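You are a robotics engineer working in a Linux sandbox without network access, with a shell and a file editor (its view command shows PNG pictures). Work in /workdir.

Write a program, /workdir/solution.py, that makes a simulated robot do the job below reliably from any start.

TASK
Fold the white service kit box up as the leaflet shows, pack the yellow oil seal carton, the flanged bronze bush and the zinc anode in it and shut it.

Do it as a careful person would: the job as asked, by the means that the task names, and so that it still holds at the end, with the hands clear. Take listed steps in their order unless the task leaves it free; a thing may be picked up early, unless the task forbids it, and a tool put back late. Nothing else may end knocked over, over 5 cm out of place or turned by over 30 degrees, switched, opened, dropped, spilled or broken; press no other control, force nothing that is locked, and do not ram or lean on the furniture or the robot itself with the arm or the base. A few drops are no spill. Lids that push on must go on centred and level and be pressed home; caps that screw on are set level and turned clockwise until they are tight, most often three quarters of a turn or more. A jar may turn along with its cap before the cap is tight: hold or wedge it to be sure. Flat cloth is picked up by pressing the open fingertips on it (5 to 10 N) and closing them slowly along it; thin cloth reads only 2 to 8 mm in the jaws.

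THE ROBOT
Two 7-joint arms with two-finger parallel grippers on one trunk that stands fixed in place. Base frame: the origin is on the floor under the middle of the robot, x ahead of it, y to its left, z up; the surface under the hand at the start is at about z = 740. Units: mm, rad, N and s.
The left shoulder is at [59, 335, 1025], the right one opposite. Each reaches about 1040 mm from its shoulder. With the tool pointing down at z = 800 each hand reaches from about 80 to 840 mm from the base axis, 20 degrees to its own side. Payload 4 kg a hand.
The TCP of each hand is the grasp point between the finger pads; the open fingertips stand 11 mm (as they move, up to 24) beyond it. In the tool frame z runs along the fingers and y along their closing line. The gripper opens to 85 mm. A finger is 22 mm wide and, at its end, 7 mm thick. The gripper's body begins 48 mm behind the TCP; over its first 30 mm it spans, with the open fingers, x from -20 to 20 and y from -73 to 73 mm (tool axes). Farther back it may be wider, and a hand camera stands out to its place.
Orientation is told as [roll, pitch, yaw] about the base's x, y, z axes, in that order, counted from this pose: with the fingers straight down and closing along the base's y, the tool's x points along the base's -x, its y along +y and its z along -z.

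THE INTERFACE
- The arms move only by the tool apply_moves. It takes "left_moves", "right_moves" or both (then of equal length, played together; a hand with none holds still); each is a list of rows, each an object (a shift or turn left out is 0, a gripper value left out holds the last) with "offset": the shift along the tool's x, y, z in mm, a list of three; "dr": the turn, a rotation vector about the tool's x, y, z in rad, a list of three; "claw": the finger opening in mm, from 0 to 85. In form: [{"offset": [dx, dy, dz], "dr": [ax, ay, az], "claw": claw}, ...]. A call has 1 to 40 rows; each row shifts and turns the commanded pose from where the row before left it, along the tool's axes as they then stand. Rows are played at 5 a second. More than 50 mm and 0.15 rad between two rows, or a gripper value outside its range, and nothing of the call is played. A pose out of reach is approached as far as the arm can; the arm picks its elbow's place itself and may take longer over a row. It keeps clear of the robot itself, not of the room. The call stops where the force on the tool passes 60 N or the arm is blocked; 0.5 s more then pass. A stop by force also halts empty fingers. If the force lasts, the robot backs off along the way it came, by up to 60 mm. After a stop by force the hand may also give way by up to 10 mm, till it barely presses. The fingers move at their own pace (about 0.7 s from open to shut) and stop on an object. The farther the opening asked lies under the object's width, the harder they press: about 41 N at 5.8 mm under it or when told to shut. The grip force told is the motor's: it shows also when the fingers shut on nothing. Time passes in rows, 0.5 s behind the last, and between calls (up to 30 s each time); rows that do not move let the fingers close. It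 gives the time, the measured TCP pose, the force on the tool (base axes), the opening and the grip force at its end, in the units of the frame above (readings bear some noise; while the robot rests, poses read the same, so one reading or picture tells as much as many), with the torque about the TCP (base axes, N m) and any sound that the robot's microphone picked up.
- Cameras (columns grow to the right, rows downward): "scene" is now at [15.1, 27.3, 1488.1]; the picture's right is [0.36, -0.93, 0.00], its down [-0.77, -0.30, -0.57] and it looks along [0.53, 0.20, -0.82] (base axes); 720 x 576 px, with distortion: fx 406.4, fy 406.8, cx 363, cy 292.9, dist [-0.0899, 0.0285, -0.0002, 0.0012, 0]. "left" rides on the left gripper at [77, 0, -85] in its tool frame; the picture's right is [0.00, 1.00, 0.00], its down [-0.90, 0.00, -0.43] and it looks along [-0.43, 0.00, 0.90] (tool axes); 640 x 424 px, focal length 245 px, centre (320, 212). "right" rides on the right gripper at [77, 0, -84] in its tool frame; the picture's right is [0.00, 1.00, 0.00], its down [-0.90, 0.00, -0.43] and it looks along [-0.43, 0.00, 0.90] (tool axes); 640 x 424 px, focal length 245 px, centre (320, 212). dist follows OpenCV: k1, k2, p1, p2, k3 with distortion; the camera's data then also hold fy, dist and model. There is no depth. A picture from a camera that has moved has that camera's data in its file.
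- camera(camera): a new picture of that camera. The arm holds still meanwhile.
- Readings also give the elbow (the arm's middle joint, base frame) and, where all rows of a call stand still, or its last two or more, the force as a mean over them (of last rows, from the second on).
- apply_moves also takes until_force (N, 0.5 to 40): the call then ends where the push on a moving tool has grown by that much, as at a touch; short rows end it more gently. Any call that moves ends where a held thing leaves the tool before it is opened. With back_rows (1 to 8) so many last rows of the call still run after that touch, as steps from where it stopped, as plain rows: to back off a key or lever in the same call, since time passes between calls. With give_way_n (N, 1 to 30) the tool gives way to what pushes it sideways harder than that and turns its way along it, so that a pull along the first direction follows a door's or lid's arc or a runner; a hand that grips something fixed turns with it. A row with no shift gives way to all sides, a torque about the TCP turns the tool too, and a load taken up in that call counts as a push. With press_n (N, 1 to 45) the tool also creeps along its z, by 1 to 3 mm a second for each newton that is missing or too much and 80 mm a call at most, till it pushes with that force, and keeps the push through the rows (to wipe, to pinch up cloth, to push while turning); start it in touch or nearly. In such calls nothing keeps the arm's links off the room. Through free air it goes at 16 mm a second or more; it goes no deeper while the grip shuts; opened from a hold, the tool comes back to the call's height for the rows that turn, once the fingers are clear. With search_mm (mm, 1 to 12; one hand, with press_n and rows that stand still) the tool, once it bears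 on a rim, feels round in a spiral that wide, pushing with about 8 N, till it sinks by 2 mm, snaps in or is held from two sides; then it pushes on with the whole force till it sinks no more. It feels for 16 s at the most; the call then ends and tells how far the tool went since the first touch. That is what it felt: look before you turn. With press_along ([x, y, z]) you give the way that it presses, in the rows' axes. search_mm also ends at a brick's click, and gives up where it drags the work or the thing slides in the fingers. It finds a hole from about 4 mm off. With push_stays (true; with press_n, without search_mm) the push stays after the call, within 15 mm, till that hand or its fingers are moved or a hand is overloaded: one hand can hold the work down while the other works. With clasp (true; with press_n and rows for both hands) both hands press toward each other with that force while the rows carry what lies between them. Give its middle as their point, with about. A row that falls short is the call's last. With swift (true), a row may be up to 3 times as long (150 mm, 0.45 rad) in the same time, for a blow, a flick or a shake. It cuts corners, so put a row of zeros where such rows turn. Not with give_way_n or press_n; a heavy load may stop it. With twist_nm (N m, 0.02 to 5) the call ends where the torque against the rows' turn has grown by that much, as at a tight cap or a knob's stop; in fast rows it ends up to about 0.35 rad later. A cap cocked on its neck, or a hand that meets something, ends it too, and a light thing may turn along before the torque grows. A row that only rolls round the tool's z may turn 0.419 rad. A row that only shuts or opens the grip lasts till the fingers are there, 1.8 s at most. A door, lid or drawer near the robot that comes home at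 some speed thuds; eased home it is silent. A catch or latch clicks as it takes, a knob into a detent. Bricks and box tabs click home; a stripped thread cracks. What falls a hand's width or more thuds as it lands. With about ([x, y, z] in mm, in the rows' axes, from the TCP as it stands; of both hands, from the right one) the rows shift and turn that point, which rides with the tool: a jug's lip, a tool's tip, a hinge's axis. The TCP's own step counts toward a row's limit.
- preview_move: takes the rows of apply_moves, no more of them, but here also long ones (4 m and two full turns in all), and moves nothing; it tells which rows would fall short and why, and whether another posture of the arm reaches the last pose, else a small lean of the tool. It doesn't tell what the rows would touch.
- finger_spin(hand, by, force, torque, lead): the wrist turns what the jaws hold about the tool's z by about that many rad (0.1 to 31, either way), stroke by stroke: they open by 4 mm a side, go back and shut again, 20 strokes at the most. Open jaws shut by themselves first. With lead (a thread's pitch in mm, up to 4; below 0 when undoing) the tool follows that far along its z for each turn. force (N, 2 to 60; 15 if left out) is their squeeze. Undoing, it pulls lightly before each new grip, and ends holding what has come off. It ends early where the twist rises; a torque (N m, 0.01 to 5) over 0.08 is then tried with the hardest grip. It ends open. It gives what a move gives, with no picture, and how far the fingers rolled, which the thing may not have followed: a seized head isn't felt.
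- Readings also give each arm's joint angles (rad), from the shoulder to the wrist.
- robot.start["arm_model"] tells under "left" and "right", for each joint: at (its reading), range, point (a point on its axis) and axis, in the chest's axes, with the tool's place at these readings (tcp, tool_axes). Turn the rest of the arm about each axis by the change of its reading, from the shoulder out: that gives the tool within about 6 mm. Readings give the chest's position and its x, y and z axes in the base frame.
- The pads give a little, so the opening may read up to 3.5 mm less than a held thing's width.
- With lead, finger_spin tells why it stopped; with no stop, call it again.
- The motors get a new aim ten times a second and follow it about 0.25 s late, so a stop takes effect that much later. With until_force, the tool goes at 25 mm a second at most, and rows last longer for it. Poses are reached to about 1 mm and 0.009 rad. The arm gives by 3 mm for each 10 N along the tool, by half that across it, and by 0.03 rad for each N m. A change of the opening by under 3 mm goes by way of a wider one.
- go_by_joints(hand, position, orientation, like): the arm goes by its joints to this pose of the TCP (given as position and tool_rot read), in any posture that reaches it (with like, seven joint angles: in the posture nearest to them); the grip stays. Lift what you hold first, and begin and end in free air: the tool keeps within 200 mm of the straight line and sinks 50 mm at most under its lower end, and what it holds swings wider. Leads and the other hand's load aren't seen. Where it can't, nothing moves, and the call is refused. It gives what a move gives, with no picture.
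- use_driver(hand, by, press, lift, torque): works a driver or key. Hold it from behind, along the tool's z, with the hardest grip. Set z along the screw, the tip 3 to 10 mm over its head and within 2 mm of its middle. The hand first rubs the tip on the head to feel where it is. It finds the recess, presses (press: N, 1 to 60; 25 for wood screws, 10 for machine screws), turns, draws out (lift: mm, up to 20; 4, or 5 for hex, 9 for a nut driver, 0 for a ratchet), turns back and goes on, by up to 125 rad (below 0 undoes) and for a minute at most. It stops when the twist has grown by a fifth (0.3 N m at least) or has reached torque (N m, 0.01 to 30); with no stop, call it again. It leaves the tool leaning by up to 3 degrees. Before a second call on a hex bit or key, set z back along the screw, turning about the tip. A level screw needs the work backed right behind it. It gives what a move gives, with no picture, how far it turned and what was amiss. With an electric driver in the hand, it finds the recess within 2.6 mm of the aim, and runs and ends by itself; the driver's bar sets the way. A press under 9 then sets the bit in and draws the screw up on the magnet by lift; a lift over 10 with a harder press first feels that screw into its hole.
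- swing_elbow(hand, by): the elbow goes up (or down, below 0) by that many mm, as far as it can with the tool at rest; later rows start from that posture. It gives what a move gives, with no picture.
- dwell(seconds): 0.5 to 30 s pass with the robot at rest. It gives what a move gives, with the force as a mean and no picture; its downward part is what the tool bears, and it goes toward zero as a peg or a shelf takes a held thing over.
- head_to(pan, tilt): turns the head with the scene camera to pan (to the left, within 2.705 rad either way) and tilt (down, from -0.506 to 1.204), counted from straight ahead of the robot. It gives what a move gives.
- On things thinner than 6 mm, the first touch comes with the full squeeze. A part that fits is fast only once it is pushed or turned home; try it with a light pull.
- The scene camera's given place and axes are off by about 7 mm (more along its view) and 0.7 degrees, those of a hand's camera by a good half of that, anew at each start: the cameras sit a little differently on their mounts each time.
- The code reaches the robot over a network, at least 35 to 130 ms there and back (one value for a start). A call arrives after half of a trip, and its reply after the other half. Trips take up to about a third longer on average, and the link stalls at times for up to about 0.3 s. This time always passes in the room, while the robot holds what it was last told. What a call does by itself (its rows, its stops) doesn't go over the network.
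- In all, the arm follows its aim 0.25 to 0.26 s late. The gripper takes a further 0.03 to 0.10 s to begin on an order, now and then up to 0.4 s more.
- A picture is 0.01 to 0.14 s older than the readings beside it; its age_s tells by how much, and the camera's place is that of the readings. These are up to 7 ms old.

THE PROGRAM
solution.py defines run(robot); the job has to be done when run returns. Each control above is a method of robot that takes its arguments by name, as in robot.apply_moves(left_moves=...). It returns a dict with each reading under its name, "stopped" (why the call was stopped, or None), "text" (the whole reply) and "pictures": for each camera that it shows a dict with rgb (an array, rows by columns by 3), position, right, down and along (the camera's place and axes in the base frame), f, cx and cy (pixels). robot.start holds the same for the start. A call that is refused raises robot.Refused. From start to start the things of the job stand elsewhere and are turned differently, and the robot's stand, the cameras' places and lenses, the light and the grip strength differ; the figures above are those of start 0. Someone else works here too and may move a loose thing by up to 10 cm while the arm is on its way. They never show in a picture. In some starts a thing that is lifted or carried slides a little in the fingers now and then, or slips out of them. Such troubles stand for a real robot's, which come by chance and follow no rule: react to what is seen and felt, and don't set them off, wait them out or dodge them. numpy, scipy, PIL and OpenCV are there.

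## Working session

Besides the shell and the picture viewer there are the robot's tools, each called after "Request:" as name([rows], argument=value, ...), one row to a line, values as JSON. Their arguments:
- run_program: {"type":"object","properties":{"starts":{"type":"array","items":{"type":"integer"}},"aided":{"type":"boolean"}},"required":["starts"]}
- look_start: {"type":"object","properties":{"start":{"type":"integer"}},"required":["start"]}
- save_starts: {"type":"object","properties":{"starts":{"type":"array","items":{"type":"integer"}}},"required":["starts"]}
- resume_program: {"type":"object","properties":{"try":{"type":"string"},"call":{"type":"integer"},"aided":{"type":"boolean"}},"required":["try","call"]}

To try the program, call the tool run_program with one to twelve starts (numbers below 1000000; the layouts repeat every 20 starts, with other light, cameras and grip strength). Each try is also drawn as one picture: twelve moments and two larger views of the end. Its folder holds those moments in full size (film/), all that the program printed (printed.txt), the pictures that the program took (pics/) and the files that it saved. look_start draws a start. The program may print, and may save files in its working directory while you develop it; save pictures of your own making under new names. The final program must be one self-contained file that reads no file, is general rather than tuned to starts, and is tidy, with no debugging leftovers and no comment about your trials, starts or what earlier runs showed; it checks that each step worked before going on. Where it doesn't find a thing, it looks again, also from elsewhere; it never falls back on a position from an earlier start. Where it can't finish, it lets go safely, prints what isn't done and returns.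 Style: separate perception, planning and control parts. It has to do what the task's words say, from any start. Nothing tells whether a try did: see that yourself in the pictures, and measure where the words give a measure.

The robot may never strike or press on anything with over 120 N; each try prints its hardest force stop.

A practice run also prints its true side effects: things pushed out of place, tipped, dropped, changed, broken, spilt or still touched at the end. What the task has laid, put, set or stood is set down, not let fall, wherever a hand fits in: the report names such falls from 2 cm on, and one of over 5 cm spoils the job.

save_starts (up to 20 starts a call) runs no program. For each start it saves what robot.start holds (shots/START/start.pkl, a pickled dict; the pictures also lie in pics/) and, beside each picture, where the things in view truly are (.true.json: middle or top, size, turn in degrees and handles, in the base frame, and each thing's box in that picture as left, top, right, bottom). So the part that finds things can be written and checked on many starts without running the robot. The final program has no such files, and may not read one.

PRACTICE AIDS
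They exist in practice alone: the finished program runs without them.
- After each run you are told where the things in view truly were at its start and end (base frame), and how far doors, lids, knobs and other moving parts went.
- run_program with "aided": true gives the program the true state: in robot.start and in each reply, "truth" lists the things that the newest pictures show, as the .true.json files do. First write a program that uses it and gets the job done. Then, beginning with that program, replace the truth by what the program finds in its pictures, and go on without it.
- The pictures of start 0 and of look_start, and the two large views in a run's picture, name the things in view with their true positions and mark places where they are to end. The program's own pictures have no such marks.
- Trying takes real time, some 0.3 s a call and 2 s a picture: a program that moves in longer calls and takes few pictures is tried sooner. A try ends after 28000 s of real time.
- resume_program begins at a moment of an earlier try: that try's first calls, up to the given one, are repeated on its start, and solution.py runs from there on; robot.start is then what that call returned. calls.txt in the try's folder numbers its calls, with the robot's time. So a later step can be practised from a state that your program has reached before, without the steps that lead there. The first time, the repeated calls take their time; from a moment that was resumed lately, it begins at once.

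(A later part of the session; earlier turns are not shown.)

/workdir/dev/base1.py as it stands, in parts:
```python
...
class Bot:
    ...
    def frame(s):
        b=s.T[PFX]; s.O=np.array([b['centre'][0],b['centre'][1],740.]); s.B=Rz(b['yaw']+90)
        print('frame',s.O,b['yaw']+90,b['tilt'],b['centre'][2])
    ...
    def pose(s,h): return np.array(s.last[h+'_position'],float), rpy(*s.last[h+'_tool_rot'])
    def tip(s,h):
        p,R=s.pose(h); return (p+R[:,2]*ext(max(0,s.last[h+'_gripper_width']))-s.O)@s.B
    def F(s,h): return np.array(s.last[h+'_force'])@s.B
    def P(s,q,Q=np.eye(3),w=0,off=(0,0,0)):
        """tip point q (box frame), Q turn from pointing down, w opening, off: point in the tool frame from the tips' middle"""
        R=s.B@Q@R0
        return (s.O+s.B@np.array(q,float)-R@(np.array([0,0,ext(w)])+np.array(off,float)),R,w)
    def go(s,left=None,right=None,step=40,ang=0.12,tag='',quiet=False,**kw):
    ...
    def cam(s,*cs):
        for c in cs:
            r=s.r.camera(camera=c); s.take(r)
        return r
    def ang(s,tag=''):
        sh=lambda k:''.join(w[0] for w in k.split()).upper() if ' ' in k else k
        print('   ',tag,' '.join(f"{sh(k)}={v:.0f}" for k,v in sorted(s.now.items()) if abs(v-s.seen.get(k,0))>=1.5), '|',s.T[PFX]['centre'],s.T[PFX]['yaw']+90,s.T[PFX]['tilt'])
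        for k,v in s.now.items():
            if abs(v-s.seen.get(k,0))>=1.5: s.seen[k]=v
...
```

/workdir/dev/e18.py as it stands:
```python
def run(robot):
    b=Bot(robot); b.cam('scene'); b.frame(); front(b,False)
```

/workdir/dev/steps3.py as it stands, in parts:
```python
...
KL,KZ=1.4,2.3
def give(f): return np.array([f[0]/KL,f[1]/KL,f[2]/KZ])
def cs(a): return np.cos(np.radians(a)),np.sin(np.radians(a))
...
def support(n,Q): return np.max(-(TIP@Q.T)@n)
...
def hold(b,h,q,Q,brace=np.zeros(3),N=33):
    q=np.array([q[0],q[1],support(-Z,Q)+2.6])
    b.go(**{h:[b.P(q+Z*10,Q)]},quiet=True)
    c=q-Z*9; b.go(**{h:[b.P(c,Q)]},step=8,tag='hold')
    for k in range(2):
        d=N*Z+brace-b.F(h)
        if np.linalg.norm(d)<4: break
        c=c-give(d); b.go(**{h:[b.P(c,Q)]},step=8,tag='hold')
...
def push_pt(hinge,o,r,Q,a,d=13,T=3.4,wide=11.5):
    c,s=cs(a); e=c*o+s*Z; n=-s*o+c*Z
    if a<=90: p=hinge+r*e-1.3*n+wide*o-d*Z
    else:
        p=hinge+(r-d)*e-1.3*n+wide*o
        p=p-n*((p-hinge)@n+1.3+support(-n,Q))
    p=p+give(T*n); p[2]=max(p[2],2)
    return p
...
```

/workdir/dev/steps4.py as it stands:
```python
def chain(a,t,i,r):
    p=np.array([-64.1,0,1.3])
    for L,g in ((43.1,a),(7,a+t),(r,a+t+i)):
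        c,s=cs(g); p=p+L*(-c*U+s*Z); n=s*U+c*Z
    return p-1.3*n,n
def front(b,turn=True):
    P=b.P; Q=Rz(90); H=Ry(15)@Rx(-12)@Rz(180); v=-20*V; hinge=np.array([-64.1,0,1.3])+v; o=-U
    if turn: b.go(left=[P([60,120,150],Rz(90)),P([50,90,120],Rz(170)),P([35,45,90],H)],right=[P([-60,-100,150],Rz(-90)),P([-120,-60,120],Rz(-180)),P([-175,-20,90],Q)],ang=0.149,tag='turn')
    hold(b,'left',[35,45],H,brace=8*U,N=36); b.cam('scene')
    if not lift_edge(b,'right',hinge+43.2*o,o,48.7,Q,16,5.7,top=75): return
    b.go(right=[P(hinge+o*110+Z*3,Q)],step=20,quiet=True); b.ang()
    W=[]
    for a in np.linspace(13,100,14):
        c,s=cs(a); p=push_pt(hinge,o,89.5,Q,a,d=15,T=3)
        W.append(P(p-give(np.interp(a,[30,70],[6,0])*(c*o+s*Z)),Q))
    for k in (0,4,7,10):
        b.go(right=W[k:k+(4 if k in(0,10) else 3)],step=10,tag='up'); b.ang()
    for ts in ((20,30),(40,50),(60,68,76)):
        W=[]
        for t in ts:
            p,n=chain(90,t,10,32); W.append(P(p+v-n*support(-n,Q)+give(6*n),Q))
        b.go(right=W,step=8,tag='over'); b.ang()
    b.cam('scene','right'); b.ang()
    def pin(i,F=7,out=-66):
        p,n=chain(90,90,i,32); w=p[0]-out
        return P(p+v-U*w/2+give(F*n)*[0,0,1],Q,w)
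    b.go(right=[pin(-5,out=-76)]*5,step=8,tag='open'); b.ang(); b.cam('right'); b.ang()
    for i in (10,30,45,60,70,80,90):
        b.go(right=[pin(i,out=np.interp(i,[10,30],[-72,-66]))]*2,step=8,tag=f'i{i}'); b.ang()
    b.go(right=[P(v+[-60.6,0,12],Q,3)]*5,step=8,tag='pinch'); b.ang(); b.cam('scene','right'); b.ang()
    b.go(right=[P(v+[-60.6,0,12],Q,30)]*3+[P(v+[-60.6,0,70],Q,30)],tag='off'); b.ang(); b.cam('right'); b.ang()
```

Request:
resume_program(try="020_start8", call=48, aided=true)

```text
start 8: the program ran to its end; ended at 161 s after 34 calls; force stops 0; side effects: kit box is still touched; picture: runs/023_start8/film.png
truly, at the start (base frame, mm): white service kit box middle [449.0, 151.0, 741.0], turned -91.0 degrees; yellow oil seal carton middle [484.0, -127.0, 753.0], turned -95.0 degrees; white service kit box inside top [450.0, 151.0, 743.0], turned -91.0 degrees; flanged bronze bush middle [402.0, -119.0, 755.0], turned -95.0 degrees; zinc anode middle [323.0, -112.0, 753.0], turned -95.0 degrees; orange towel middle [630.0, -391.0, 761.0]; white service kit box back wall middle [534.0, 149.0, 741.0], turned to -0.0 degrees (shut 90.0, open 0.0); white service kit box lid middle [615.0, 147.0, 741.0], turned to -0.0 degrees (shut 90.0, open 0.0); white service kit box left back ear middle [537.0, 271.0, 741.0], turned to 0.0 degrees (shut 90.0, open 0.0); white service kit box left side middle [452.0, 274.0, 741.0], turned to 0.0 degrees (shut 90.0, open 0.0); white service kit box left lid wing middle [620.0, 259.0, 741.0], turned to 0.0 degrees (shut 90.0, open 0.0); white service kit box right back ear middle [531.0, 26.0, 741.0], turned to 0.0 degrees (shut 90.0, open 0.0); white service kit box front wall middle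 [363.0, 153.0, 741.0], turned to -0.0 degrees (shut 90.0, open 0.0); white service kit box right side middle [446.0, 28.0, 741.0], turned to 0.0 degrees (shut 90.0, open 0.0); white service kit box right lid wing middle [615.0, 34.0, 741.0], turned to 0.0 degrees (shut 90.0, open 0.0); white service kit box lid flap middle [691.0, 145.0, 741.0], turned to 0.0 degrees (shut 90.0, open 0.0)
truly, at the end (base frame, mm): white service kit box middle [450.0, 152.0, 741.0], turned -91.0 degrees; yellow oil seal carton middle [484.0, -127.0, 753.0], turned -95.0 degrees; white service kit box inside top [451.0, 152.0, 743.0], turned -91.0 degrees; flanged bronze bush middle [402.0, -119.0, 755.0], turned -95.0 degrees; zinc anode middle [323.0, -112.0, 753.0], turned -95.0 degrees; white service kit box left back ear middle [513.0, 231.0, 765.0], turned to 87.0 degrees (shut 90.0, open 0.0); white service kit box left side middle [451.0, 256.0, 763.0], turned to 83.5 degrees (shut 90.0, open 0.0); white service kit box back wall middle [536.0, 151.0, 741.0], turned to 0.3 degrees (shut 90.0, open 0.0); white service kit box right front ear middle [387.0, 76.0, 766.0], turned to 88.4 degrees (shut 90.0, open 0.0); white service kit box front wall middle [364.0, 153.0, 742.0], turned to 0.6 degrees (shut 90.0, open 0.0); white service kit box left front ear middle [389.0, 230.0, 766.0], turned to 88.3 degrees (shut 90.0, open 0.0); white service kit box wall top middle [339.0, 154.0, 742.0], turned to 6.3 degrees (shut 90.0, open 0.0); white service kit box inner wall middle [319.0, 154.0, 756.0], turned to 30.9 degrees (shut 90.0, open 0.0); white service kit box right side middle [448.0, 48.0, 763.0], turned to 84.5 degrees (shut 90.0, open 0.0); white service kit box right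 back ear middle [510.0, 72.0, 765.0], turned to 87.7 degrees (shut 90.0, open 0.0); white service kit box lid middle [616.0, 150.0, 742.0], turned to -0.1 degrees (shut 90.0, open 0.0)
truly, parts that move: white service kit box back wall turns from 90 (shut) to 0 (open) degrees: -0 at the start, -0 to 0.3 on the way, 0.3 at the end; white service kit box lid turns from 90 (shut) to 0 (open) degrees: -0 at the start, -0.1 to -0 on the way, -0.1 at the end; white service kit box left back ear turns from 90 (shut) to 0 (open) degrees: 0 at the start, 0 to 87.1 on the way, 87 at the end; white service kit box left side turns from 90 (shut) to 0 (open) degrees: 0 at the start, 0 to 83.6 on the way, 83.5 at the end; white service kit box left lid wing turns from 90 (shut) to 0 (open) degrees: 0 at the start, 0 to 0 on the way, -0 at the end; white service kit box right back ear turns from 90 (shut) to 0 (open) degrees: 0 at the start, 0 to 87.8 on the way, 87.7 at the end; white service kit box front wall turns from 90 (shut) to 0 (open) degrees: -0 at the start, -0.2 to 0.6 on the way, 0.6 at the end; white service kit box right side turns from 90 (shut) to 0 (open) degrees: 0 at the start, 0 to 84.6 on the way, 84.5 at the end
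frame [450. 152. 740.] -1.0 0 741.0
hold t=124.5 | l [35 46  6] e[0 1 1] F[-1  0  4] w0 
hold t=125.5 | l [35 46  5] e[ 6  1 14] F[ 0  1 28] w0 
hold t=126.3 | l [35 46  5] e[11  0 18] F[ 6  0 34] w0 
push t=129.4 | r [-160  -21    0] e[-10   0   1] F[-11  -1   4] w0 
lift t=133.2 | r [-123  -21   42] e[-3 -1  5] F[-6 -6 11] w0 
     IW=67 LBE=87 LFE=88 LS=84 RBE=88 RFE=88 WT=16 | [451.0, 152.0, 741.0] -1.0 0
     IW=31 WT=5 | [451.0, 152.0, 741.0] -1.0 0
      | [450.0, 152.0, 741.0] -1.0 0
up t=138.4 | r [-148  -20   35] e[-2  0  1] F[0 0 0] w0 
      | [450.0, 152.0, 741.0] -1.0 0
up t=140.2 | r [-128  -21   56] e[-1 -1 -1] F[-1  0  1] w0 
      | [450.0, 152.0, 741.0] -1.0 0
up t=142.0 | r [-102  -20   72] e[-1  0  0] F[0 1 0] w0 
      | [450.0, 152.0, 741.0] -1.0 0
up t=143.8 | r [-63 -19  74] e[-2  1  0] F[0 0 0] w0 
     RS=85 | [450.0, 152.0, 741.0] -1.0 0
over t=145.2 | r [-43 -21  77] e[-1  0 -1] F[-1 -1  0] w0 
      | [450.0, 152.0, 741.0] -1.0 0
over t=146.2 | r [-32 -20  66] e[-1  0 -1] F[0 1 0] w0 
      | [450.0, 152.0, 741.0] -1.0 0
over t=147.4 | r [-26 -19  47] e[-1  1  0] F[0 0 0] w0 
      | [450.0, 152.0, 741.0] -1.0 0
      | [450.0, 152.0, 741.0] -1.0 0
open t=149.9 | r [-52 -21  46] e[-1 -1  0] F[ 1 -1  0] w51 
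      | [450.0, 152.0, 741.0] -1.0 0
      | [450.0, 152.0, 741.0] -1.0 0
i10 t=151.0 | r [-50 -20  36] e[-1  0 -1] F[0 0 0] w47 
      | [450.0, 152.0, 741.0] -1.0 0
i30 t=152.2 | r [-49 -20  27] e[-1  0  0] F[0 0 0] w37 
      | [450.0, 152.0, 741.0] -1.0 0
i45 t=153.2 | r [-52 -19  21] e[-2  1  0] F[ 0 -1  0] w32 
      | [450.0, 152.0, 741.0] -1.0 0
i60 t=154.2 | r [-55 -19  16] e[-2  1  0] F[0 0 0] w26 
      | [450.0, 152.0, 741.0] -1.0 0
i70 t=155.2 | r [-57 -20  14] e[-2  0  0] F[1 0 0] w21 
      | [450.0, 152.0, 741.0] -1.0 0
i80 t=156.2 | r [-59 -20  12] e[-1  0  0] F[0 0 1] w16 
      | [450.0, 152.0, 741.0] -1.0 0
i90 t=157.2 | r [-62 -20  12] e[-1  0 -1] F[0 0 0] w10 
      | [450.0, 152.0, 741.0] -1.0 0
pinch t=159.0 | r [-61 -20  12] e[-1  0  0] F[ 0 -1  0] w2 
      | [450.0, 152.0, 741.0] -1.0 0
      | [450.0, 152.0, 741.0] -1.0 0
off t=161.3 | r [-61 -21  69] e[ 0 -1 -1] F[ 1 -1 -1] w31 
      | [450.0, 152.0, 741.0] -1.0 0
      | [450.0, 152.0, 741.0] -1.0 0
```

```bash
cd /workdir; python3 - <<'E'
s=open('dev/steps4.py').read()
a=s.index("    hold(b"); e=s.index("    b.cam('scene','right'); b.ang()\n    def pin")
s=s[:a]+'''    hold(b,'left',[-20,30],H,brace=4*V,N=36); b.cam('scene')
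    h0=hinge-v; N=10; r=76; e0=h0+r*o-1.3*Z-V*(97+11)
    b.go(right=[P(e0-V*10+Z*40,Q),P(e0-V*8+Z*10,Q)],quiet=True)
    b.go(right=[P(e0-V*6-Z*1,Q),P(e0+V*N/KL-Z*1,Q)],step=6,tag='push')
    extra=np.clip((N+b.F('right')@V)/KL,-3,4); W=[]
    for a in np.arange(0,71,5):
        c,s=cs(a); e=c*o+s*Z; n=-s*o+c*Z
        W.append(P(h0+r*e-1.3*n-V*(108-extra)+give(N*V+3.5*min(1,a/15)*n),Q))
    for k in (0,4,8,12): b.go(right=W[k:k+4],step=7,tag='lift'); b.ang()
    b.go(right=[P(h0+r*e-V*122,Q),P(h0+o*112+Z*60-V*122,Q),P(hinge+o*112+Z*35,Q)],step=25,tag='round'); b.ang()
    b.go(left=[P([-20,30,25],H),P([35,45,25],H)],quiet=True); hold(b,'left',[35,45],H,brace=5*U)
    W=[P(push_pt(hinge,o,91.5,Q,a,d=np.interp(a,[40,80],[15,22]),T=3.5),Q) for a in np.linspace(30,90,8)]
    b.go(right=W,step=12,tag='up'); b.ang()
    for ts in ((5,15,25),(35,45,55),(65,73,80)):
        W=[]
        for t in ts:
            p,n=chain(90,t,10,np.interp(t,[0,80],[20,32])); W.append(P(p+v-n*support(-n,Q)+give(7*n),Q))
        b.go(right=W,step=8,tag='over'); b.ang()
'''+s[e:]
open('dev/steps4.py','w').write(s)
E
cat dev/base1.py dev/steps3.py dev/steps4.py dev/e18.py > solution.py
```

```text
(no output)
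```

Request:
resume_program(try="020_start8", call=48, aided=true)

```text
start 8: the program ran to its end; ended at 167 s after 38 calls; force stops 0; side effects: kit box is still touched; picture: runs/024_start8/film.png
truly, at the start (base frame, mm): white service kit box middle [449.0, 151.0, 741.0], turned -91.0 degrees; yellow oil seal carton middle [484.0, -127.0, 753.0], turned -95.0 degrees; white service kit box inside top [450.0, 151.0, 743.0], turned -91.0 degrees; flanged bronze bush middle [402.0, -119.0, 755.0], turned -95.0 degrees; zinc anode middle [323.0, -112.0, 753.0], turned -95.0 degrees; orange towel middle [630.0, -391.0, 761.0]; white service kit box back wall middle [534.0, 149.0, 741.0], turned to -0.0 degrees (shut 90.0, open 0.0); white service kit box lid middle [615.0, 147.0, 741.0], turned to -0.0 degrees (shut 90.0, open 0.0); white service kit box left back ear middle [537.0, 271.0, 741.0], turned to 0.0 degrees (shut 90.0, open 0.0); white service kit box left side middle [452.0, 274.0, 741.0], turned to 0.0 degrees (shut 90.0, open 0.0); white service kit box left lid wing middle [620.0, 259.0, 741.0], turned to 0.0 degrees (shut 90.0, open 0.0); white service kit box right back ear middle [531.0, 26.0, 741.0], turned to 0.0 degrees (shut 90.0, open 0.0); white service kit box front wall middle [363.0, 153.0, 741.0], turned to -0.0 degrees (shut 90.0, open 0.0); white service kit box right side middle [446.0, 28.0, 741.0], turned to 0.0 degrees (shut 90.0, open 0.0); white service kit box right lid wing middle [615.0, 34.0, 741.0], turned to 0.0 degrees (shut 90.0, open 0.0); white service kit box lid flap middle [691.0, 145.0, 741.0], turned to 0.0 degrees (shut 90.0, open 0.0)
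truly, at the end (base frame, mm): white service kit box middle [448.0, 152.0, 741.0], turned -91.0 degrees; yellow oil seal carton middle [484.0, -127.0, 753.0], turned -95.0 degrees; white service kit box inside top [450.0, 152.0, 743.0], turned -91.0 degrees; flanged bronze bush middle [402.0, -119.0, 755.0], turned -95.0 degrees; zinc anode middle [323.0, -112.0, 753.0], turned -95.0 degrees; white service kit box left back ear middle [513.0, 231.0, 765.0], turned to 84.9 degrees (shut 90.0, open 0.0); white service kit box left side middle [450.0, 256.0, 763.0], turned to 83.5 degrees (shut 90.0, open 0.0); white service kit box back wall middle [534.0, 150.0, 741.0], turned to 0.3 degrees (shut 90.0, open 0.0); white service kit box right front ear middle [385.0, 77.0, 766.0], turned to 88.4 degrees (shut 90.0, open 0.0); white service kit box front wall middle [362.0, 154.0, 745.0], turned to 10.0 degrees (shut 90.0, open 0.0); white service kit box wall top middle [338.0, 155.0, 750.0], turned to 0.3 degrees (shut 90.0, open 0.0); white service kit box left front ear middle [388.0, 231.0, 766.0], turned to 88.3 degrees (shut 90.0, open 0.0); white service kit box inner wall middle [314.0, 155.0, 754.0], turned to 0.6 degrees (shut 90.0, open 0.0); white service kit box right side middle [446.0, 49.0, 763.0], turned to 84.5 degrees (shut 90.0, open 0.0); white service kit box right back ear middle [508.0, 72.0, 765.0], turned to 87.7 degrees (shut 90.0, open 0.0); white service kit box lid middle [614.0, 149.0, 742.0], turned to -0.1 degrees (shut 90.0, open 0.0)
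truly, parts that move: white service kit box back wall turns from 90 (shut) to 0 (open) degrees: -0 at the start, -0 to 0.3 on the way, 0.3 at the end; white service kit box lid turns from 90 (shut) to 0 (open) degrees: -0 at the start, -0.1 to -0 on the way, -0.1 at the end; white service kit box left back ear turns from 90 (shut) to 0 (open) degrees: 0 at the start, 0 to 87.1 on the way, 84.9 at the end; white service kit box left side turns from 90 (shut) to 0 (open) degrees: 0 at the start, 0 to 83.6 on the way, 83.5 at the end; white service kit box left lid wing turns from 90 (shut) to 0 (open) degrees: 0 at the start, 0 to 0 on the way, -0 at the end; white service kit box right back ear turns from 90 (shut) to 0 (open) degrees: 0 at the start, 0 to 87.8 on the way, 87.7 at the end; white service kit box front wall turns from 90 (shut) to 0 (open) degrees: -0 at the start, -0 to 28.1 on the way, 10 at the end; white service kit box right side turns from 90 (shut) to 0 (open) degrees: 0 at the start, 0 to 84.6 on the way, 84.5 at the end
frame [450. 152. 740.] -1.0 0 741.0
hold t=124.6 | l [-20  31   6] e[0 0 1] F[-1  0  5] w0 
hold t=125.6 | l [-20  31   5] e[ 1  4 14] F[-7  8 36] w0 
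hold t=126.5 | l [-20  31   5] e[ 6  1 14] F[ 2  4 32] w0 
push t=129.6 | r [-140 -107    0] e[ 0 -6  1] F[ -1 -11   6] w0 
lift t=131.6 | r [-139 -107   18] e[-1 -5 -3] F[ 0 -5 -2] w0 
     FW=12 IW=2 LBE=87 LFE=88 LS=84 RBE=88 RFE=88 RS=85 WT=3 | [450.0, 152.0, 741.0] -1.0 0
lift t=133.0 | r [-128 -106   42] e[-2 -5 -3] F[-3 -8 -1] w0 
     FW=28 IW=5 WT=6 | [450.0, 152.0, 741.0] -1.0 0
lift t=134.4 | r [-106 -102   63] e[ 1 -1  0] F[0 0 0] w0 
     FW=10 IW=1 WT=0 | [450.0, 152.0, 741.0] -1.0 0
lift t=135.6 | r [ -88 -101   73] e[1 0 0] F[-2  0  0] w0 
      | [450.0, 152.0, 741.0] -1.0 0
round t=138.4 | r [-177  -20   35] e[-1  0 -1] F[0 0 0] w0 
      | [450.0, 152.0, 741.0] -1.0 0
hold t=143.2 | l [35 45  6] e[ 1 -1  1] F[0 0 2] w0 
hold t=144.2 | l [36 45  5] e[ 4  0 14] F[-1  0 25] w0 
hold t=145.0 | l [36 45  5] e[ 8  0 17] F[ 3  1 29] w0 
up t=148.8 | r [-74 -21  71] e[ 0 -1  0] F[-1 -1  0] w0 
     LBE=85 | [448.0, 152.0, 741.0] -1.0 0
over t=150.2 | r [-50 -19  71] e[ 0  1 -2] F[0 0 0] w0 
      | [448.0, 152.0, 741.0] -1.0 0
over t=151.4 | r [-33 -19  60] e[ 0  1 -1] F[0 0 0] w0 
      | [448.0, 152.0, 741.0] -1.0 0
over t=152.6 | r [-26 -19  43] e[-1  1 -1] F[0 0 1] w0 
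      | [448.0, 152.0, 741.0] -1.0 0
      | [448.0, 152.0, 741.0] -1.0 0
open t=155.1 | r [-52 -20  45] e[-1  0 -1] F[0 0 0] w51 
      | [448.0, 152.0, 741.0] -1.0 0
      | [448.0, 152.0, 741.0] -1.0 0
i10 t=156.2 | r [-50 -20  36] e[-1  0 -2] F[0 0 0] w47 
      | [448.0, 152.0, 741.0] -1.0 0
i30 t=157.4 | r [-48 -20  25] e[ 0  0 -1] F[ 1  1 -1] w37 
      | [448.0, 152.0, 741.0] -1.0 0
i45 t=158.4 | r [-50 -20  19] e[ 0  0 -2] F[ 0 -1  0] w32 
      | [448.0, 152.0, 741.0] -1.0 0
i60 t=159.6 | r [-53 -20  15] e[ 0  0 -1] F[0 0 0] w26 
      | [448.0, 152.0, 741.0] -1.0 0
i70 t=160.6 | r [-55 -20  13] e[ 0  0 -1] F[ 0  0 -1] w22 
      | [448.0, 152.0, 741.0] -1.0 0
i80 t=161.6 | r [-58 -19  12] e[0 1 0] F[ 0 -1  0] w16 
      | [448.0, 152.0, 741.0] -1.0 0
i90 t=162.6 | r [-62 -19  11] e[-1  1 -1] F[0 0 1] w10 
      | [448.0, 152.0, 741.0] -1.0 0
pinch t=164.4 | r [-61 -19  11] e[ 0  1 -1] F[-1  0  0] w2 
      | [448.0, 152.0, 741.0] -1.0 0
      | [448.0, 152.0, 741.0] -1.0 0
off t=166.7 | r [-60 -20  69] e[ 0  0 -1] F[ 0 -1  0] w31 
      | [448.0, 152.0, 741.0] -1.0 0
      | [448.0, 152.0, 741.0] -1.0 0
```

```bash
cd /workdir; python3 - <<'E'
s=open('dev/steps4.py').read()
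s=s.replace("N=10; r=76","N=12; r=76").replace("extra=np.clip((N+b.F('right')@V)/KL,-3,4)","extra=np.clip((N+b.F('right')@(V+0.6*Z))/KL,-3,4)")
s=s.replace("np.arange(0,71,5)","np.arange(0,46,5)").replace("for k in (0,4,8,12): b.go(right=W[k:k+4],step=7,tag='lift'); b.ang()","b.go(right=W,step=7,tag='lift'); b.ang()")
s=s.replace("P(hinge+o*112+Z*35,Q)]","P(hinge+o*112+Z*35,Q),P(hinge+o*112+Z*2,Q)]")
a=s.index("    W=[P(push_pt(hinge,o,91.5"); e=s.index("    for ts in")
s=s[:a]+'''    W=[]
    for a in np.linspace(10,90,13):
        c,s=cs(a); p=push_pt(hinge,o,91,Q,a,d=np.interp(a,[40,80],[14,22]),T=3.2)
        W.append(P(p-give(np.interp(a,[30,65],[7,0])*(c*o+s*Z)),Q))
    for k in (0,3,6,9): b.go(right=W[k:k+3+(k==9)],step=12,tag='up'); b.ang()
'''+s[e:]
open('dev/steps4.py','w').write(s)
E
cat dev/base1.py dev/steps3.py dev/steps4.py dev/e18.py > solution.py
```

```text
(no output)
```

Request:
resume_program(try="020_start8", call=48, aided=true)

```text
start 8: the program ran to its end; ended at 166 s after 38 calls; force stops 0; side effects: kit box is still touched; picture: runs/025_start8/film.png
truly, at the start (base frame, mm): white service kit box middle [449.0, 151.0, 741.0], turned -91.0 degrees; yellow oil seal carton middle [484.0, -127.0, 753.0], turned -95.0 degrees; white service kit box inside top [450.0, 151.0, 743.0], turned -91.0 degrees; flanged bronze bush middle [402.0, -119.0, 755.0], turned -95.0 degrees; zinc anode middle [323.0, -112.0, 753.0], turned -95.0 degrees; orange towel middle [630.0, -391.0, 761.0]; white service kit box back wall middle [534.0, 149.0, 741.0], turned to -0.0 degrees (shut 90.0, open 0.0); white service kit box lid middle [615.0, 147.0, 741.0], turned to -0.0 degrees (shut 90.0, open 0.0); white service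 kit box left back ear middle [537.0, 271.0, 741.0], turned to 0.0 degrees (shut 90.0, open 0.0); white service kit box left side middle [452.0, 274.0, 741.0], turned to 0.0 degrees (shut 90.0, open 0.0); white service kit box left lid wing middle [620.0, 259.0, 741.0], turned to 0.0 degrees (shut 90.0, open 0.0); white service kit box right back ear middle [531.0, 26.0, 741.0], turned to 0.0 degrees (shut 90.0, open 0.0); white service kit box front wall middle [363.0, 153.0, 741.0], turned to -0.0 degrees (shut 90.0, open 0.0); white service kit box right side middle [446.0, 28.0, 741.0], turned to 0.0 degrees (shut 90.0, open 0.0); white service kit box right lid wing middle [615.0, 34.0, 741.0], turned to 0.0 degrees (shut 90.0, open 0.0); white service kit box lid flap middle [691.0, 145.0, 741.0], turned to 0.0 degrees (shut 90.0, open 0.0)
truly, at the end (base frame, mm): white service kit box middle [446.0, 153.0, 741.0], turned -93.0 degrees; yellow oil seal carton middle [484.0, -127.0, 753.0], turned -95.0 degrees; white service kit box inside top [447.0, 153.0, 743.0], turned -93.0 degrees; flanged bronze bush middle [402.0, -119.0, 755.0], turned -95.0 degrees; zinc anode middle [323.0, -112.0, 753.0], turned -95.0 degrees; white service kit box left back ear middle [513.0, 230.0, 765.0], turned to 84.0 degrees (shut 90.0, open 0.0); white service kit box inner wall middle [375.0, 157.0, 792.0], turned to 59.7 degrees (shut 90.0, open 0.0); white service kit box wall top middle [356.0, 158.0, 779.0], turned to 41.0 degrees (shut 90.0, open 0.0); white service kit box left side middle [451.0, 257.0, 763.0], turned to 83.6 degrees (shut 90.0, open 0.0); white service kit box back wall middle [531.0, 149.0, 741.0], turned to 0.0 degrees (shut 90.0, open 0.0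); white service kit box front wall middle [368.0, 157.0, 759.0], turned to 52.4 degrees (shut 90.0, open 0.0); white service kit box right front ear middle [380.0, 80.0, 765.0], turned to 88.3 degrees (shut 90.0, open 0.0); white service kit box left front ear middle [388.0, 233.0, 766.0], turned to 87.9 degrees (shut 90.0, open 0.0); white service kit box right side middle [441.0, 50.0, 763.0], turned to 84.6 degrees (shut 90.0, open 0.0); white service kit box right back ear middle [503.0, 71.0, 765.0], turned to 87.5 degrees (shut 90.0, open 0.0); white service kit box lid middle [612.0, 145.0, 742.0], turned to 0.0 degrees (shut 90.0, open 0.0)
truly, parts that move: white service kit box back wall turns from 90 (shut) to 0 (open) degrees: -0 at the start, -0 to 0.3 on the way, 0 at the end; white service kit box lid turns from 90 (shut) to 0 (open) degrees: -0 at the start, -0.1 to -0 on the way, 0 at the end; white service kit box left back ear turns from 90 (shut) to 0 (open) degrees: 0 at the start, 0 to 87.1 on the way, 84 at the end; white service kit box left side turns from 90 (shut) to 0 (open) degrees: 0 at the start, 0 to 92.2 on the way, 83.6 at the end; white service kit box left lid wing turns from 90 (shut) to 0 (open) degrees: 0 at the start, 0 to 0 on the way, -0 at the end; white service kit box right back ear turns from 90 (shut) to 0 (open) degrees: 0 at the start, 0 to 87.8 on the way, 87.5 at the end; white service kit box front wall turns from 90 (shut) to 0 (open) degrees: -0 at the start, -0 to 93.1 on the way, 52.4 at the end; white service kit box right side turns from 90 (shut) to 0 (open) degrees: 0 at the start, 0 to 92 on the way, 84.6 at the end
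6  -20    4] e[0 0 0] F[0 0 0] w0 
     FW=14 IW=1 WT=1 | [449.0, 153.0, 741.0] -2.0 0
hold t=139.6 | l [36 44  6] e[ 1 -1  1] F[-2  0  5] w0 
hold t=140.6 | l [35 44  5] e[ 5 -1 13] F[ 0  2 24] w0 
hold t=141.4 | l [35 44  5] e[ 8 -2 16] F[ 2  1 29] w0 
up t=142.8 | r [-160  -21   22] e[-6 -1  0] F[-7 -2  3] w0 
     FW=25 IW=2 WT=3 | [448.0, 153.0, 741.0] -2.0 0
up t=144.0 | r [-141  -20   48] e[-2  0  1] F[-3  0 -1] w0 
     FW=42 IW=6 WT=7 | [448.0, 153.0, 741.0] -2.0 0
up t=145.2 | r [-116  -19   65] e[-1  1  1] F[-2 -1  1] w0 
     FW=60 | [448.0, 153.0, 741.0] -2.0 0
up t=146.7 | r [-75 -21  70] e[-1 -1  0] F[-2  1 -1] w0 
     FW=88 | [448.0, 153.0, 741.0] -2.0 0
over t=148.1 | r [-53 -19  71] e[-3  1 -1] F[-5 -1  1] w0 
     FW=93 IW=13 LFE=113 RFE=120 WT=23 | [448.0, 153.0, 741.0] -2.0 0
over t=149.3 | r [-34 -19  62] e[-1  1  1] F[-3  0  3] w0 
     LFE=117 RFE=123 WT=51 | [448.0, 153.0, 741.0] -2.0 0
over t=150.5 | r [-28 -19  51] e[-2  1  7] F[-6 -1 10] w0 
     RFE=125 WT=67 | [448.0, 153.0, 741.0] -2.0 0
      | [448.0, 153.0, 741.0] -2.0 0
open t=152.9 | r [-49 -19  49] e[2 1 4] F[0 0 6] w51 
     RFE=117 WT=70 | [448.0, 153.0, 741.0] -2.0 0
      | [448.0, 153.0, 741.0] -2.0 0
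i10 t=154.0 | r [-46 -19  41] e[3 1 4] F[2 1 5] w48 
     LFE=115 LS=90 RFE=114 RS=89 WT=81 | [448.0, 153.0, 741.0] -2.0 0
i30 t=155.8 | r [-47 -19  40] e[ 0  1 13] F[-7 -5 22] w39 
     IW=22 WT=77 | [448.0, 153.0, 741.0] -2.0 0
i45 t=156.8 | r [-49 -19  39] e[ 1  1 18] F[-8 -7 29] w36 
     IW=36 LFE=113 RFE=112 WT=69 | [448.0, 153.0, 741.0] -2.0 0
i60 t=157.9 | r [-52 -18  33] e[ 1  2 17] F[-9 -7 30] w30 
     IW=62 LFE=106 LS=92 RFE=105 RS=92 WT=60 | [448.0, 153.0, 741.0] -2.0 0
i70 t=159.1 | r [-55 -17  29] e[ 0  3 15] F[-7 -4 25] w24 
     FW=91 IW=85 LFE=100 RFE=99 WT=53 | [448.0, 153.0, 741.0] -2.0 0
i80 t=160.2 | r [-59 -18  17] e[0 2 5] F[ 0 -2  2] w18 ['stopped in row 2 (right hand): the held thing left the tool; the commanded pose is now the measured one']
     FW=88 IW=92 LFE=89 LS=88 RFE=89 RS=88 WT=73 | [449.0, 152.0, 741.0] -1.0 0
i90 t=161.2 | r [-61 -18  18] e[0 2 5] F[ 0 -2  9] w13 
     IW=101 | [449.0, 153.0, 741.0] -2.0 0
pinch t=163.0 | r [-62 -17  17] e[-1  3  5] F[-1 -2 10] w10 
     FW=90 IW=110 WT=70 | [450.0, 153.0, 741.0] -1.0 0
      | [450.0, 153.0, 741.0] -1.0 0
off t=165.7 | r [-60 -20  69] e[ 0  0 -1] F[-1  0  0] w30 
     FW=52 IW=60 LBE=84 LFE=88 LS=84 RS=85 WT=41 | [446.0, 153.0, 741.0] -3.0 0
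      | [446.0, 153.0, 741.0] -3.0 0
```

```bash
cd /workdir; cat >> dev/steps3.py <<'E'
def release(b,h,then=None):
    p,R=b.pose(h); w=b.w[h]
    b.go(**{h:[(p,R,w),(p+Z*15,R,w)]+(then or [])},step=15,quiet=True)
E
python3 - <<'E'
s=open('dev/steps4.py').read()
s=s.replace("b.go(left=[P([-20,30,25],H),P([35,45,25],H)],quiet=True); hold(b,'left',[35,45],H,brace=5*U)","release(b,'left',[P([28,35,25],H)]); b.cam('scene'); b.frame(); hold(b,'left',[28,35],H,brace=4*U)")
s=s.replace("for k in (0,3,6,9): b.go(right=W[k:k+3+(k==9)],step=12,tag='up'); b.ang()","b.go(right=W,step=12,tag='up'); b.ang()")
a=s.index("    for ts in")
s=s[:a]+'''    def top(a,t,i,r,F):
        p,n=chain(a,t,i,r); return P(p+v-n*support(-n,Q)+give(F*n),Q)
    b.go(right=[top(90,t,10,np.interp(t,[0,75],[20,30]),7) for t in np.linspace(5,75,8)],step=8,tag='over'); b.ang()
    b.go(right=[top(82,55,7,30,3),top(72,45,5,30,1.5)],step=8,tag='back'); b.ang()
    for k in ((80,55,7,30,3.5),(85,66,10,30,6),(87,78,12,30,7),(88,88,12,30,8)):
        b.go(right=top(*k),step=8,tag='again'); b.ang()
    b.cam('scene','right'); b.ang()
    def pin(i,F=7,out=-66):
        p,n=chain(89,90,i,30); w=p[0]-out
        return P(p+v-U*w/2+give(F*n)*[0,0,1],Q,w)
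    b.go(right=[pin(12,out=-74)]*5,step=8,tag='open'); b.ang(); b.cam('right'); b.ang()
    for i in (30,45,60,70,80):
        b.go(right=[pin(i,F=5)]*2,step=8,tag=f'i{i}'); b.ang()
    b.go(right=[P(v+[-60.6,0,16],Q,7)]*5,step=8,tag='pinch'); b.ang(); print(b.last['right_grasp_force'])
    for z in (10,4,-2):
        b.go(right=[P(v+[-60.6,0,z],Q,7)],step=8,tag='seat'); b.ang()
        if b.tip('right')[2]<8: break
    b.cam('right'); p,R=b.pose('right')
    b.go(right=[(p+Z*3,R,7)]+[(p+Z*3,R,30)]*3+[P(v+[-60.6,0,70],Q,30)],tag='off'); b.ang(); b.cam('right'); b.ang()
'''
open('dev/steps4.py','w').write(s)
E
cat dev/base1.py dev/steps3.py dev/steps4.py dev/e18.py > solution.py
```

```text
(no output)
```

Request:
resume_program(try="020_start8", call=48, aided=true)

```text
start 8: the program ran to its end; ended at 173 s after 39 calls; force stops 0; side effects: kit box is still touched; picture: runs/026_start8/film.png
truly, at the start (base frame, mm): white service kit box middle [449.0, 151.0, 741.0], turned -91.0 degrees; yellow oil seal carton middle [484.0, -127.0, 753.0], turned -95.0 degrees; white service kit box inside top [450.0, 151.0, 743.0], turned -91.0 degrees; flanged bronze bush middle [402.0, -119.0, 755.0], turned -95.0 degrees; zinc anode middle [323.0, -112.0, 753.0], turned -95.0 degrees; orange towel middle [630.0, -391.0, 761.0]; white service kit box back wall middle [534.0, 149.0, 741.0], turned to -0.0 degrees (shut 90.0, open 0.0); white service kit box lid middle [615.0, 147.0, 741.0], turned to -0.0 degrees (shut 90.0, open 0.0); white service kit box left back ear middle [537.0, 271.0, 741.0], turned to 0.0 degrees (shut 90.0, open 0.0); white service kit box left side middle [452.0, 274.0, 741.0], turned to 0.0 degrees (shut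 90.0, open 0.0); white service kit box left lid wing middle [620.0, 259.0, 741.0], turned to 0.0 degrees (shut 90.0, open 0.0); white service kit box right back ear middle [531.0, 26.0, 741.0], turned to 0.0 degrees (shut 90.0, open 0.0); white service kit box front wall middle [363.0, 153.0, 741.0], turned to -0.0 degrees (shut 90.0, open 0.0); white service kit box right side middle [446.0, 28.0, 741.0], turned to 0.0 degrees (shut 90.0, open 0.0); white service kit box right lid wing middle [615.0, 34.0, 741.0], turned to 0.0 degrees (shut 90.0, open 0.0); white service kit box lid flap middle [691.0, 145.0, 741.0], turned to 0.0 degrees (shut 90.0, open 0.0)
truly, at the end (base frame, mm): white service kit box middle [448.0, 153.0, 741.0], turned -92.0 degrees; yellow oil seal carton middle [484.0, -127.0, 753.0], turned -95.0 degrees; white service kit box inside top [450.0, 153.0, 743.0], turned -92.0 degrees; flanged bronze bush middle [402.0, -119.0, 755.0], turned -95.0 degrees; zinc anode middle [323.0, -112.0, 753.0], turned -95.0 degrees; white service kit box inner wall middle [373.0, 156.0, 798.0], turned to 20.1 degrees (shut 90.0, open 0.0); white service kit box left back ear middle [514.0, 230.0, 765.0], turned to 87.0 degrees (shut 90.0, open 0.0); white service kit box wall top middle [359.0, 157.0, 778.0], turned to 57.7 degrees (shut 90.0, open 0.0); white service kit box back wall middle [534.0, 150.0, 741.0], turned to 0.3 degrees (shut 90.0, open 0.0); white service kit box left side middle [453.0, 257.0, 763.0], turned to 83.6 degrees (shut 90.0, open 0.0); white service kit box front wall middle [371.0, 156.0, 758.0], turned to 51.3 degrees (shut 90.0, open 0.0); white service kit box right front ear middle [384.0, 79.0, 765.0], turned to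 88.4 degrees (shut 90.0, open 0.0); white service kit box left front ear middle [390.0, 233.0, 766.0], turned to 88.4 degrees (shut 90.0, open 0.0); white service kit box right back ear middle [507.0, 72.0, 765.0], turned to 87.7 degrees (shut 90.0, open 0.0); white service kit box right side middle [444.0, 50.0, 763.0], turned to 84.6 degrees (shut 90.0, open 0.0); white service kit box lid middle [615.0, 146.0, 742.0], turned to -0.1 degrees (shut 90.0, open 0.0)
truly, parts that move: white service kit box back wall turns from 90 (shut) to 0 (open) degrees: -0 at the start, -0 to 0.3 on the way, 0.3 at the end; white service kit box lid turns from 90 (shut) to 0 (open) degrees: -0 at the start, -0.1 to -0 on the way, -0.1 at the end; white service kit box left back ear turns from 90 (shut) to 0 (open) degrees: 0 at the start, 0 to 87.1 on the way, 87 at the end; white service kit box left side turns from 90 (shut) to 0 (open) degrees: 0 at the start, 0 to 90.6 on the way, 83.6 at the end; white service kit box left lid wing turns from 90 (shut) to 0 (open) degrees: 0 at the start, 0 to 0 on the way, -0 at the end; white service kit box right back ear turns from 90 (shut) to 0 (open) degrees: 0 at the start, 0 to 87.8 on the way, 87.7 at the end; white service kit box front wall turns from 90 (shut) to 0 (open) degrees: -0 at the start, -0 to 92.9 on the way, 51.3 at the end; white service kit box right side turns from 90 (shut) to 0 (open) degrees: 0 at the start, 0 to 90.6 on the way, 84.6 at the end
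 [449.0, 153.0, 741.0] -2.0 0
round t=135.8 | r [-176  -20    3] e[0 0 0] F[0 0 0] w0 
     FW=14 IW=1 WT=1 | [449.0, 153.0, 741.0] -2.0 0
frame [449. 153. 740.] -2.0 0 741.0
hold t=140.1 | l [29 34  6] e[ 1 -1  1] F[-2  1  5] w0 
hold t=141.1 | l [29 34  5] e[ 5 -1 12] F[ 0  0 24] w0 
hold t=142.0 | l [29 34  5] e[ 8 -1 16] F[ 3  1 30] w0 
up t=145.4 | r [-76 -19  69] e[-1  1 -1] F[-1  0  1] w0 
     FW=86 IW=6 WT=7 | [449.0, 153.0, 741.0] -2.0 0
over t=147.8 | r [-29 -18  51] e[-2  2  3] F[-4 -1  7] w0 
     FW=93 IW=12 LFE=117 RFE=124 WT=68 | [449.0, 153.0, 741.0] -2.0 0
back t=149.8 | r [-65 -19  78] e[-1  1  0] F[-1  0  1] w0 
     FW=74 IW=4 LFE=88 RFE=88 WT=42 | [449.0, 153.0, 741.0] -2.0 0
again t=151.0 | r [-45 -20  70] e[-1  0  0] F[-1  0  1] w0 
     FW=85 WT=49 | [449.0, 153.0, 741.0] -2.0 0
again t=152.2 | r [-34 -20  59] e[0 0 1] F[ 0 -2  3] w0 
     FW=90 IW=8 LFE=98 RFE=97 WT=61 | [449.0, 153.0, 741.0] -2.0 0
again t=153.2 | r [-31 -19  49] e[-1  1  2] F[-1 -2  6] w0 
     IW=14 LFE=99 LS=86 RFE=99 WT=72 | [449.0, 153.0, 741.0] -2.0 0
again t=154.1 | r [-30 -20  44] e[-1  0  5] F[-2 -3  9] w0 
     LS=88 RS=88 WT=80 | [449.0, 153.0, 741.0] -2.0 0
      | [449.0, 153.0, 741.0] -2.0 0
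open t=156.3 | r [-51 -19  41] e[1 1 4] F[ 0 -1  6] w48 
     FW=82 IW=11 LFE=89 LS=90 RFE=89 RS=90 WT=94 | [449.0, 153.0, 741.0] -2.0 0
      | [449.0, 153.0, 741.0] -2.0 0
i30 t=157.9 | r [-49 -18  37] e[-1  2  7] F[-2 -1 13] w38 
     FW=91 LFE=92 RFE=92 WT=97 | [449.0, 153.0, 741.0] -2.0 0
i45 t=159.0 | r [-49 -18  34] e[ 2  2 10] F[-1 -2 17] w33 
     IW=18 | [449.0, 153.0, 741.0] -2.0 0
i60 t=160.5 | r [-49 -18  27] e[5 2 8] F[ 3 -1 14] w27 
     IW=36 LFE=90 RFE=90 | [449.0, 153.0, 741.0] -2.0 0
i70 t=161.5 | r [-48 -18  26] e[7 2 9] F[ 6  0 12] w26 
     WT=99 | [449.0, 153.0, 741.0] -2.0 0
i80 t=162.5 | r [-48 -18  26] e[10  2 11] F[ 8  1 14] w26 
      | [449.0, 153.0, 741.0] -2.0 0
pinch t=164.1 | r [-49 -18  26] e[11  2 10] F[11  1 12] w26 
     IW=39 | [449.0, 153.0, 741.0] -2.0 0
26.5
seat t=164.9 | r [-50 -18  26] e[11  2 15] F[ 8 -5 25] w26 
     FW=89 | [449.0, 153.0, 741.0] -2.0 0
seat t=165.7 | r [-48 -17  24] e[12  3 20] F[ 9 -4 30] w26 
      | [449.0, 153.0, 741.0] -2.0 0
seat t=166.5 | r [-47 -16  23] e[13  3 24] F[ 9 -4 34] w26 
      | [449.0, 153.0, 741.0] -2.0 0
off t=173.2 | r [-61 -21  70] e[ 0 -1  0] F[-1  0  0] w30 
     FW=51 IW=20 LFE=88 LS=84 RFE=88 RS=85 WT=58 | [448.0, 153.0, 741.0] -2.0 0
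      | [448.0, 153.0, 741.0] -2.0 0
```

```bash
cd /workdir; ls runs/026_start8/pics | grep png | tr '\n' ' '; python3 - <<'E'
import glob,cv2,numpy as np
fs=sorted(glob.glob('/workdir/runs/026_start8/pics/*right.png'))[-4:]
ims=[cv2.imread(f) for f in fs]
cv2.imwrite('/workdir/pics/o.png',np.vstack([np.hstack(ims[:2]),np.hstack(ims[2:])]))
E
```

```text
067_scene.png 072_scene.png 079_scene.png 093_scene.png 094_right.png 096_right.png 107_right.png 110_right.png 
```

View /workdir/pics/o.png

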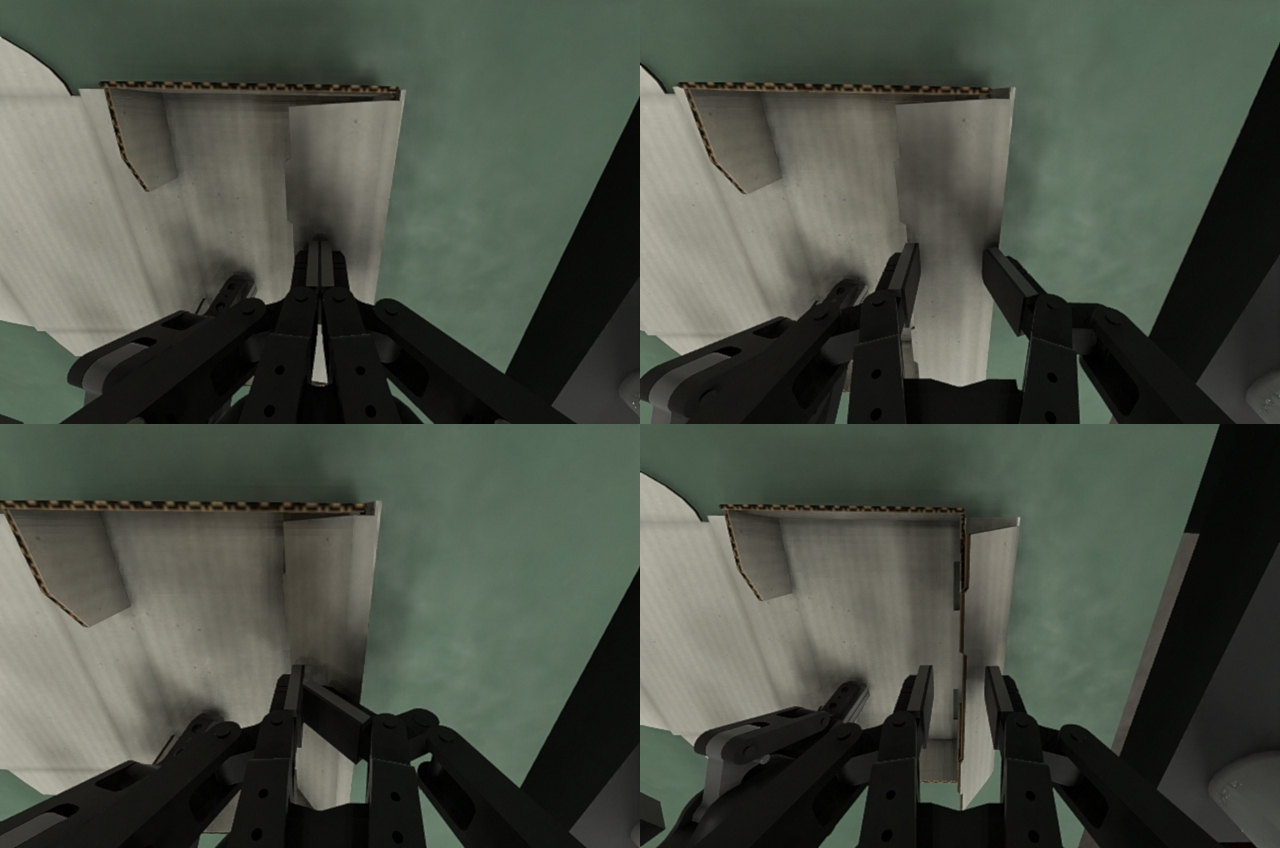

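```bash
cd /workdir; python3 - <<'E'
s=open('dev/steps4.py').read()
a=s.index("    for k in ((80,55")
s=s[:a]+'''    b.go(right=[top(*k) for k in ((78,55,7,30,3.5),(84,68,10,30,5))],step=8,tag='again'); b.ang()
    def pin(a,t,i,F,w=None,out=None,r=30):
        p,n=chain(a,t,i,r); g=90-(a+t+i-90)
        if g>0: p=p+Z*np.tan(np.radians(g))*6
        if w is None: w=p[0]-out
        return P(p+v-U*w/2+give(F*n)*[0,0,1],Q,w)
    b.go(right=[pin(84,68,10,5,w=w) for w in (6,12,18,24,30,36,42,48,48)],step=8,tag='open'); b.ang(); b.cam('right'); b.ang()
    b.go(right=[pin(85,80,12,6,w=50),pin(85,90,12,7,w=50),pin(87,90,22,7,out=-72)],step=8,tag='flat'); b.ang()
    for i in (35,48,60,70,80):
        b.go(right=[pin(89,90,i,5,out=-66)]*2,step=8,tag=f'i{i}'); b.ang()
'''+s[s.index("    b.go(right=[P(v+[-60.6,0,16],Q,7)]*5"):]
open('dev/steps4.py','w').write(s)
E
cat dev/base1.py dev/steps3.py dev/steps4.py dev/e18.py > solution.py
```

```text
(no output)
```

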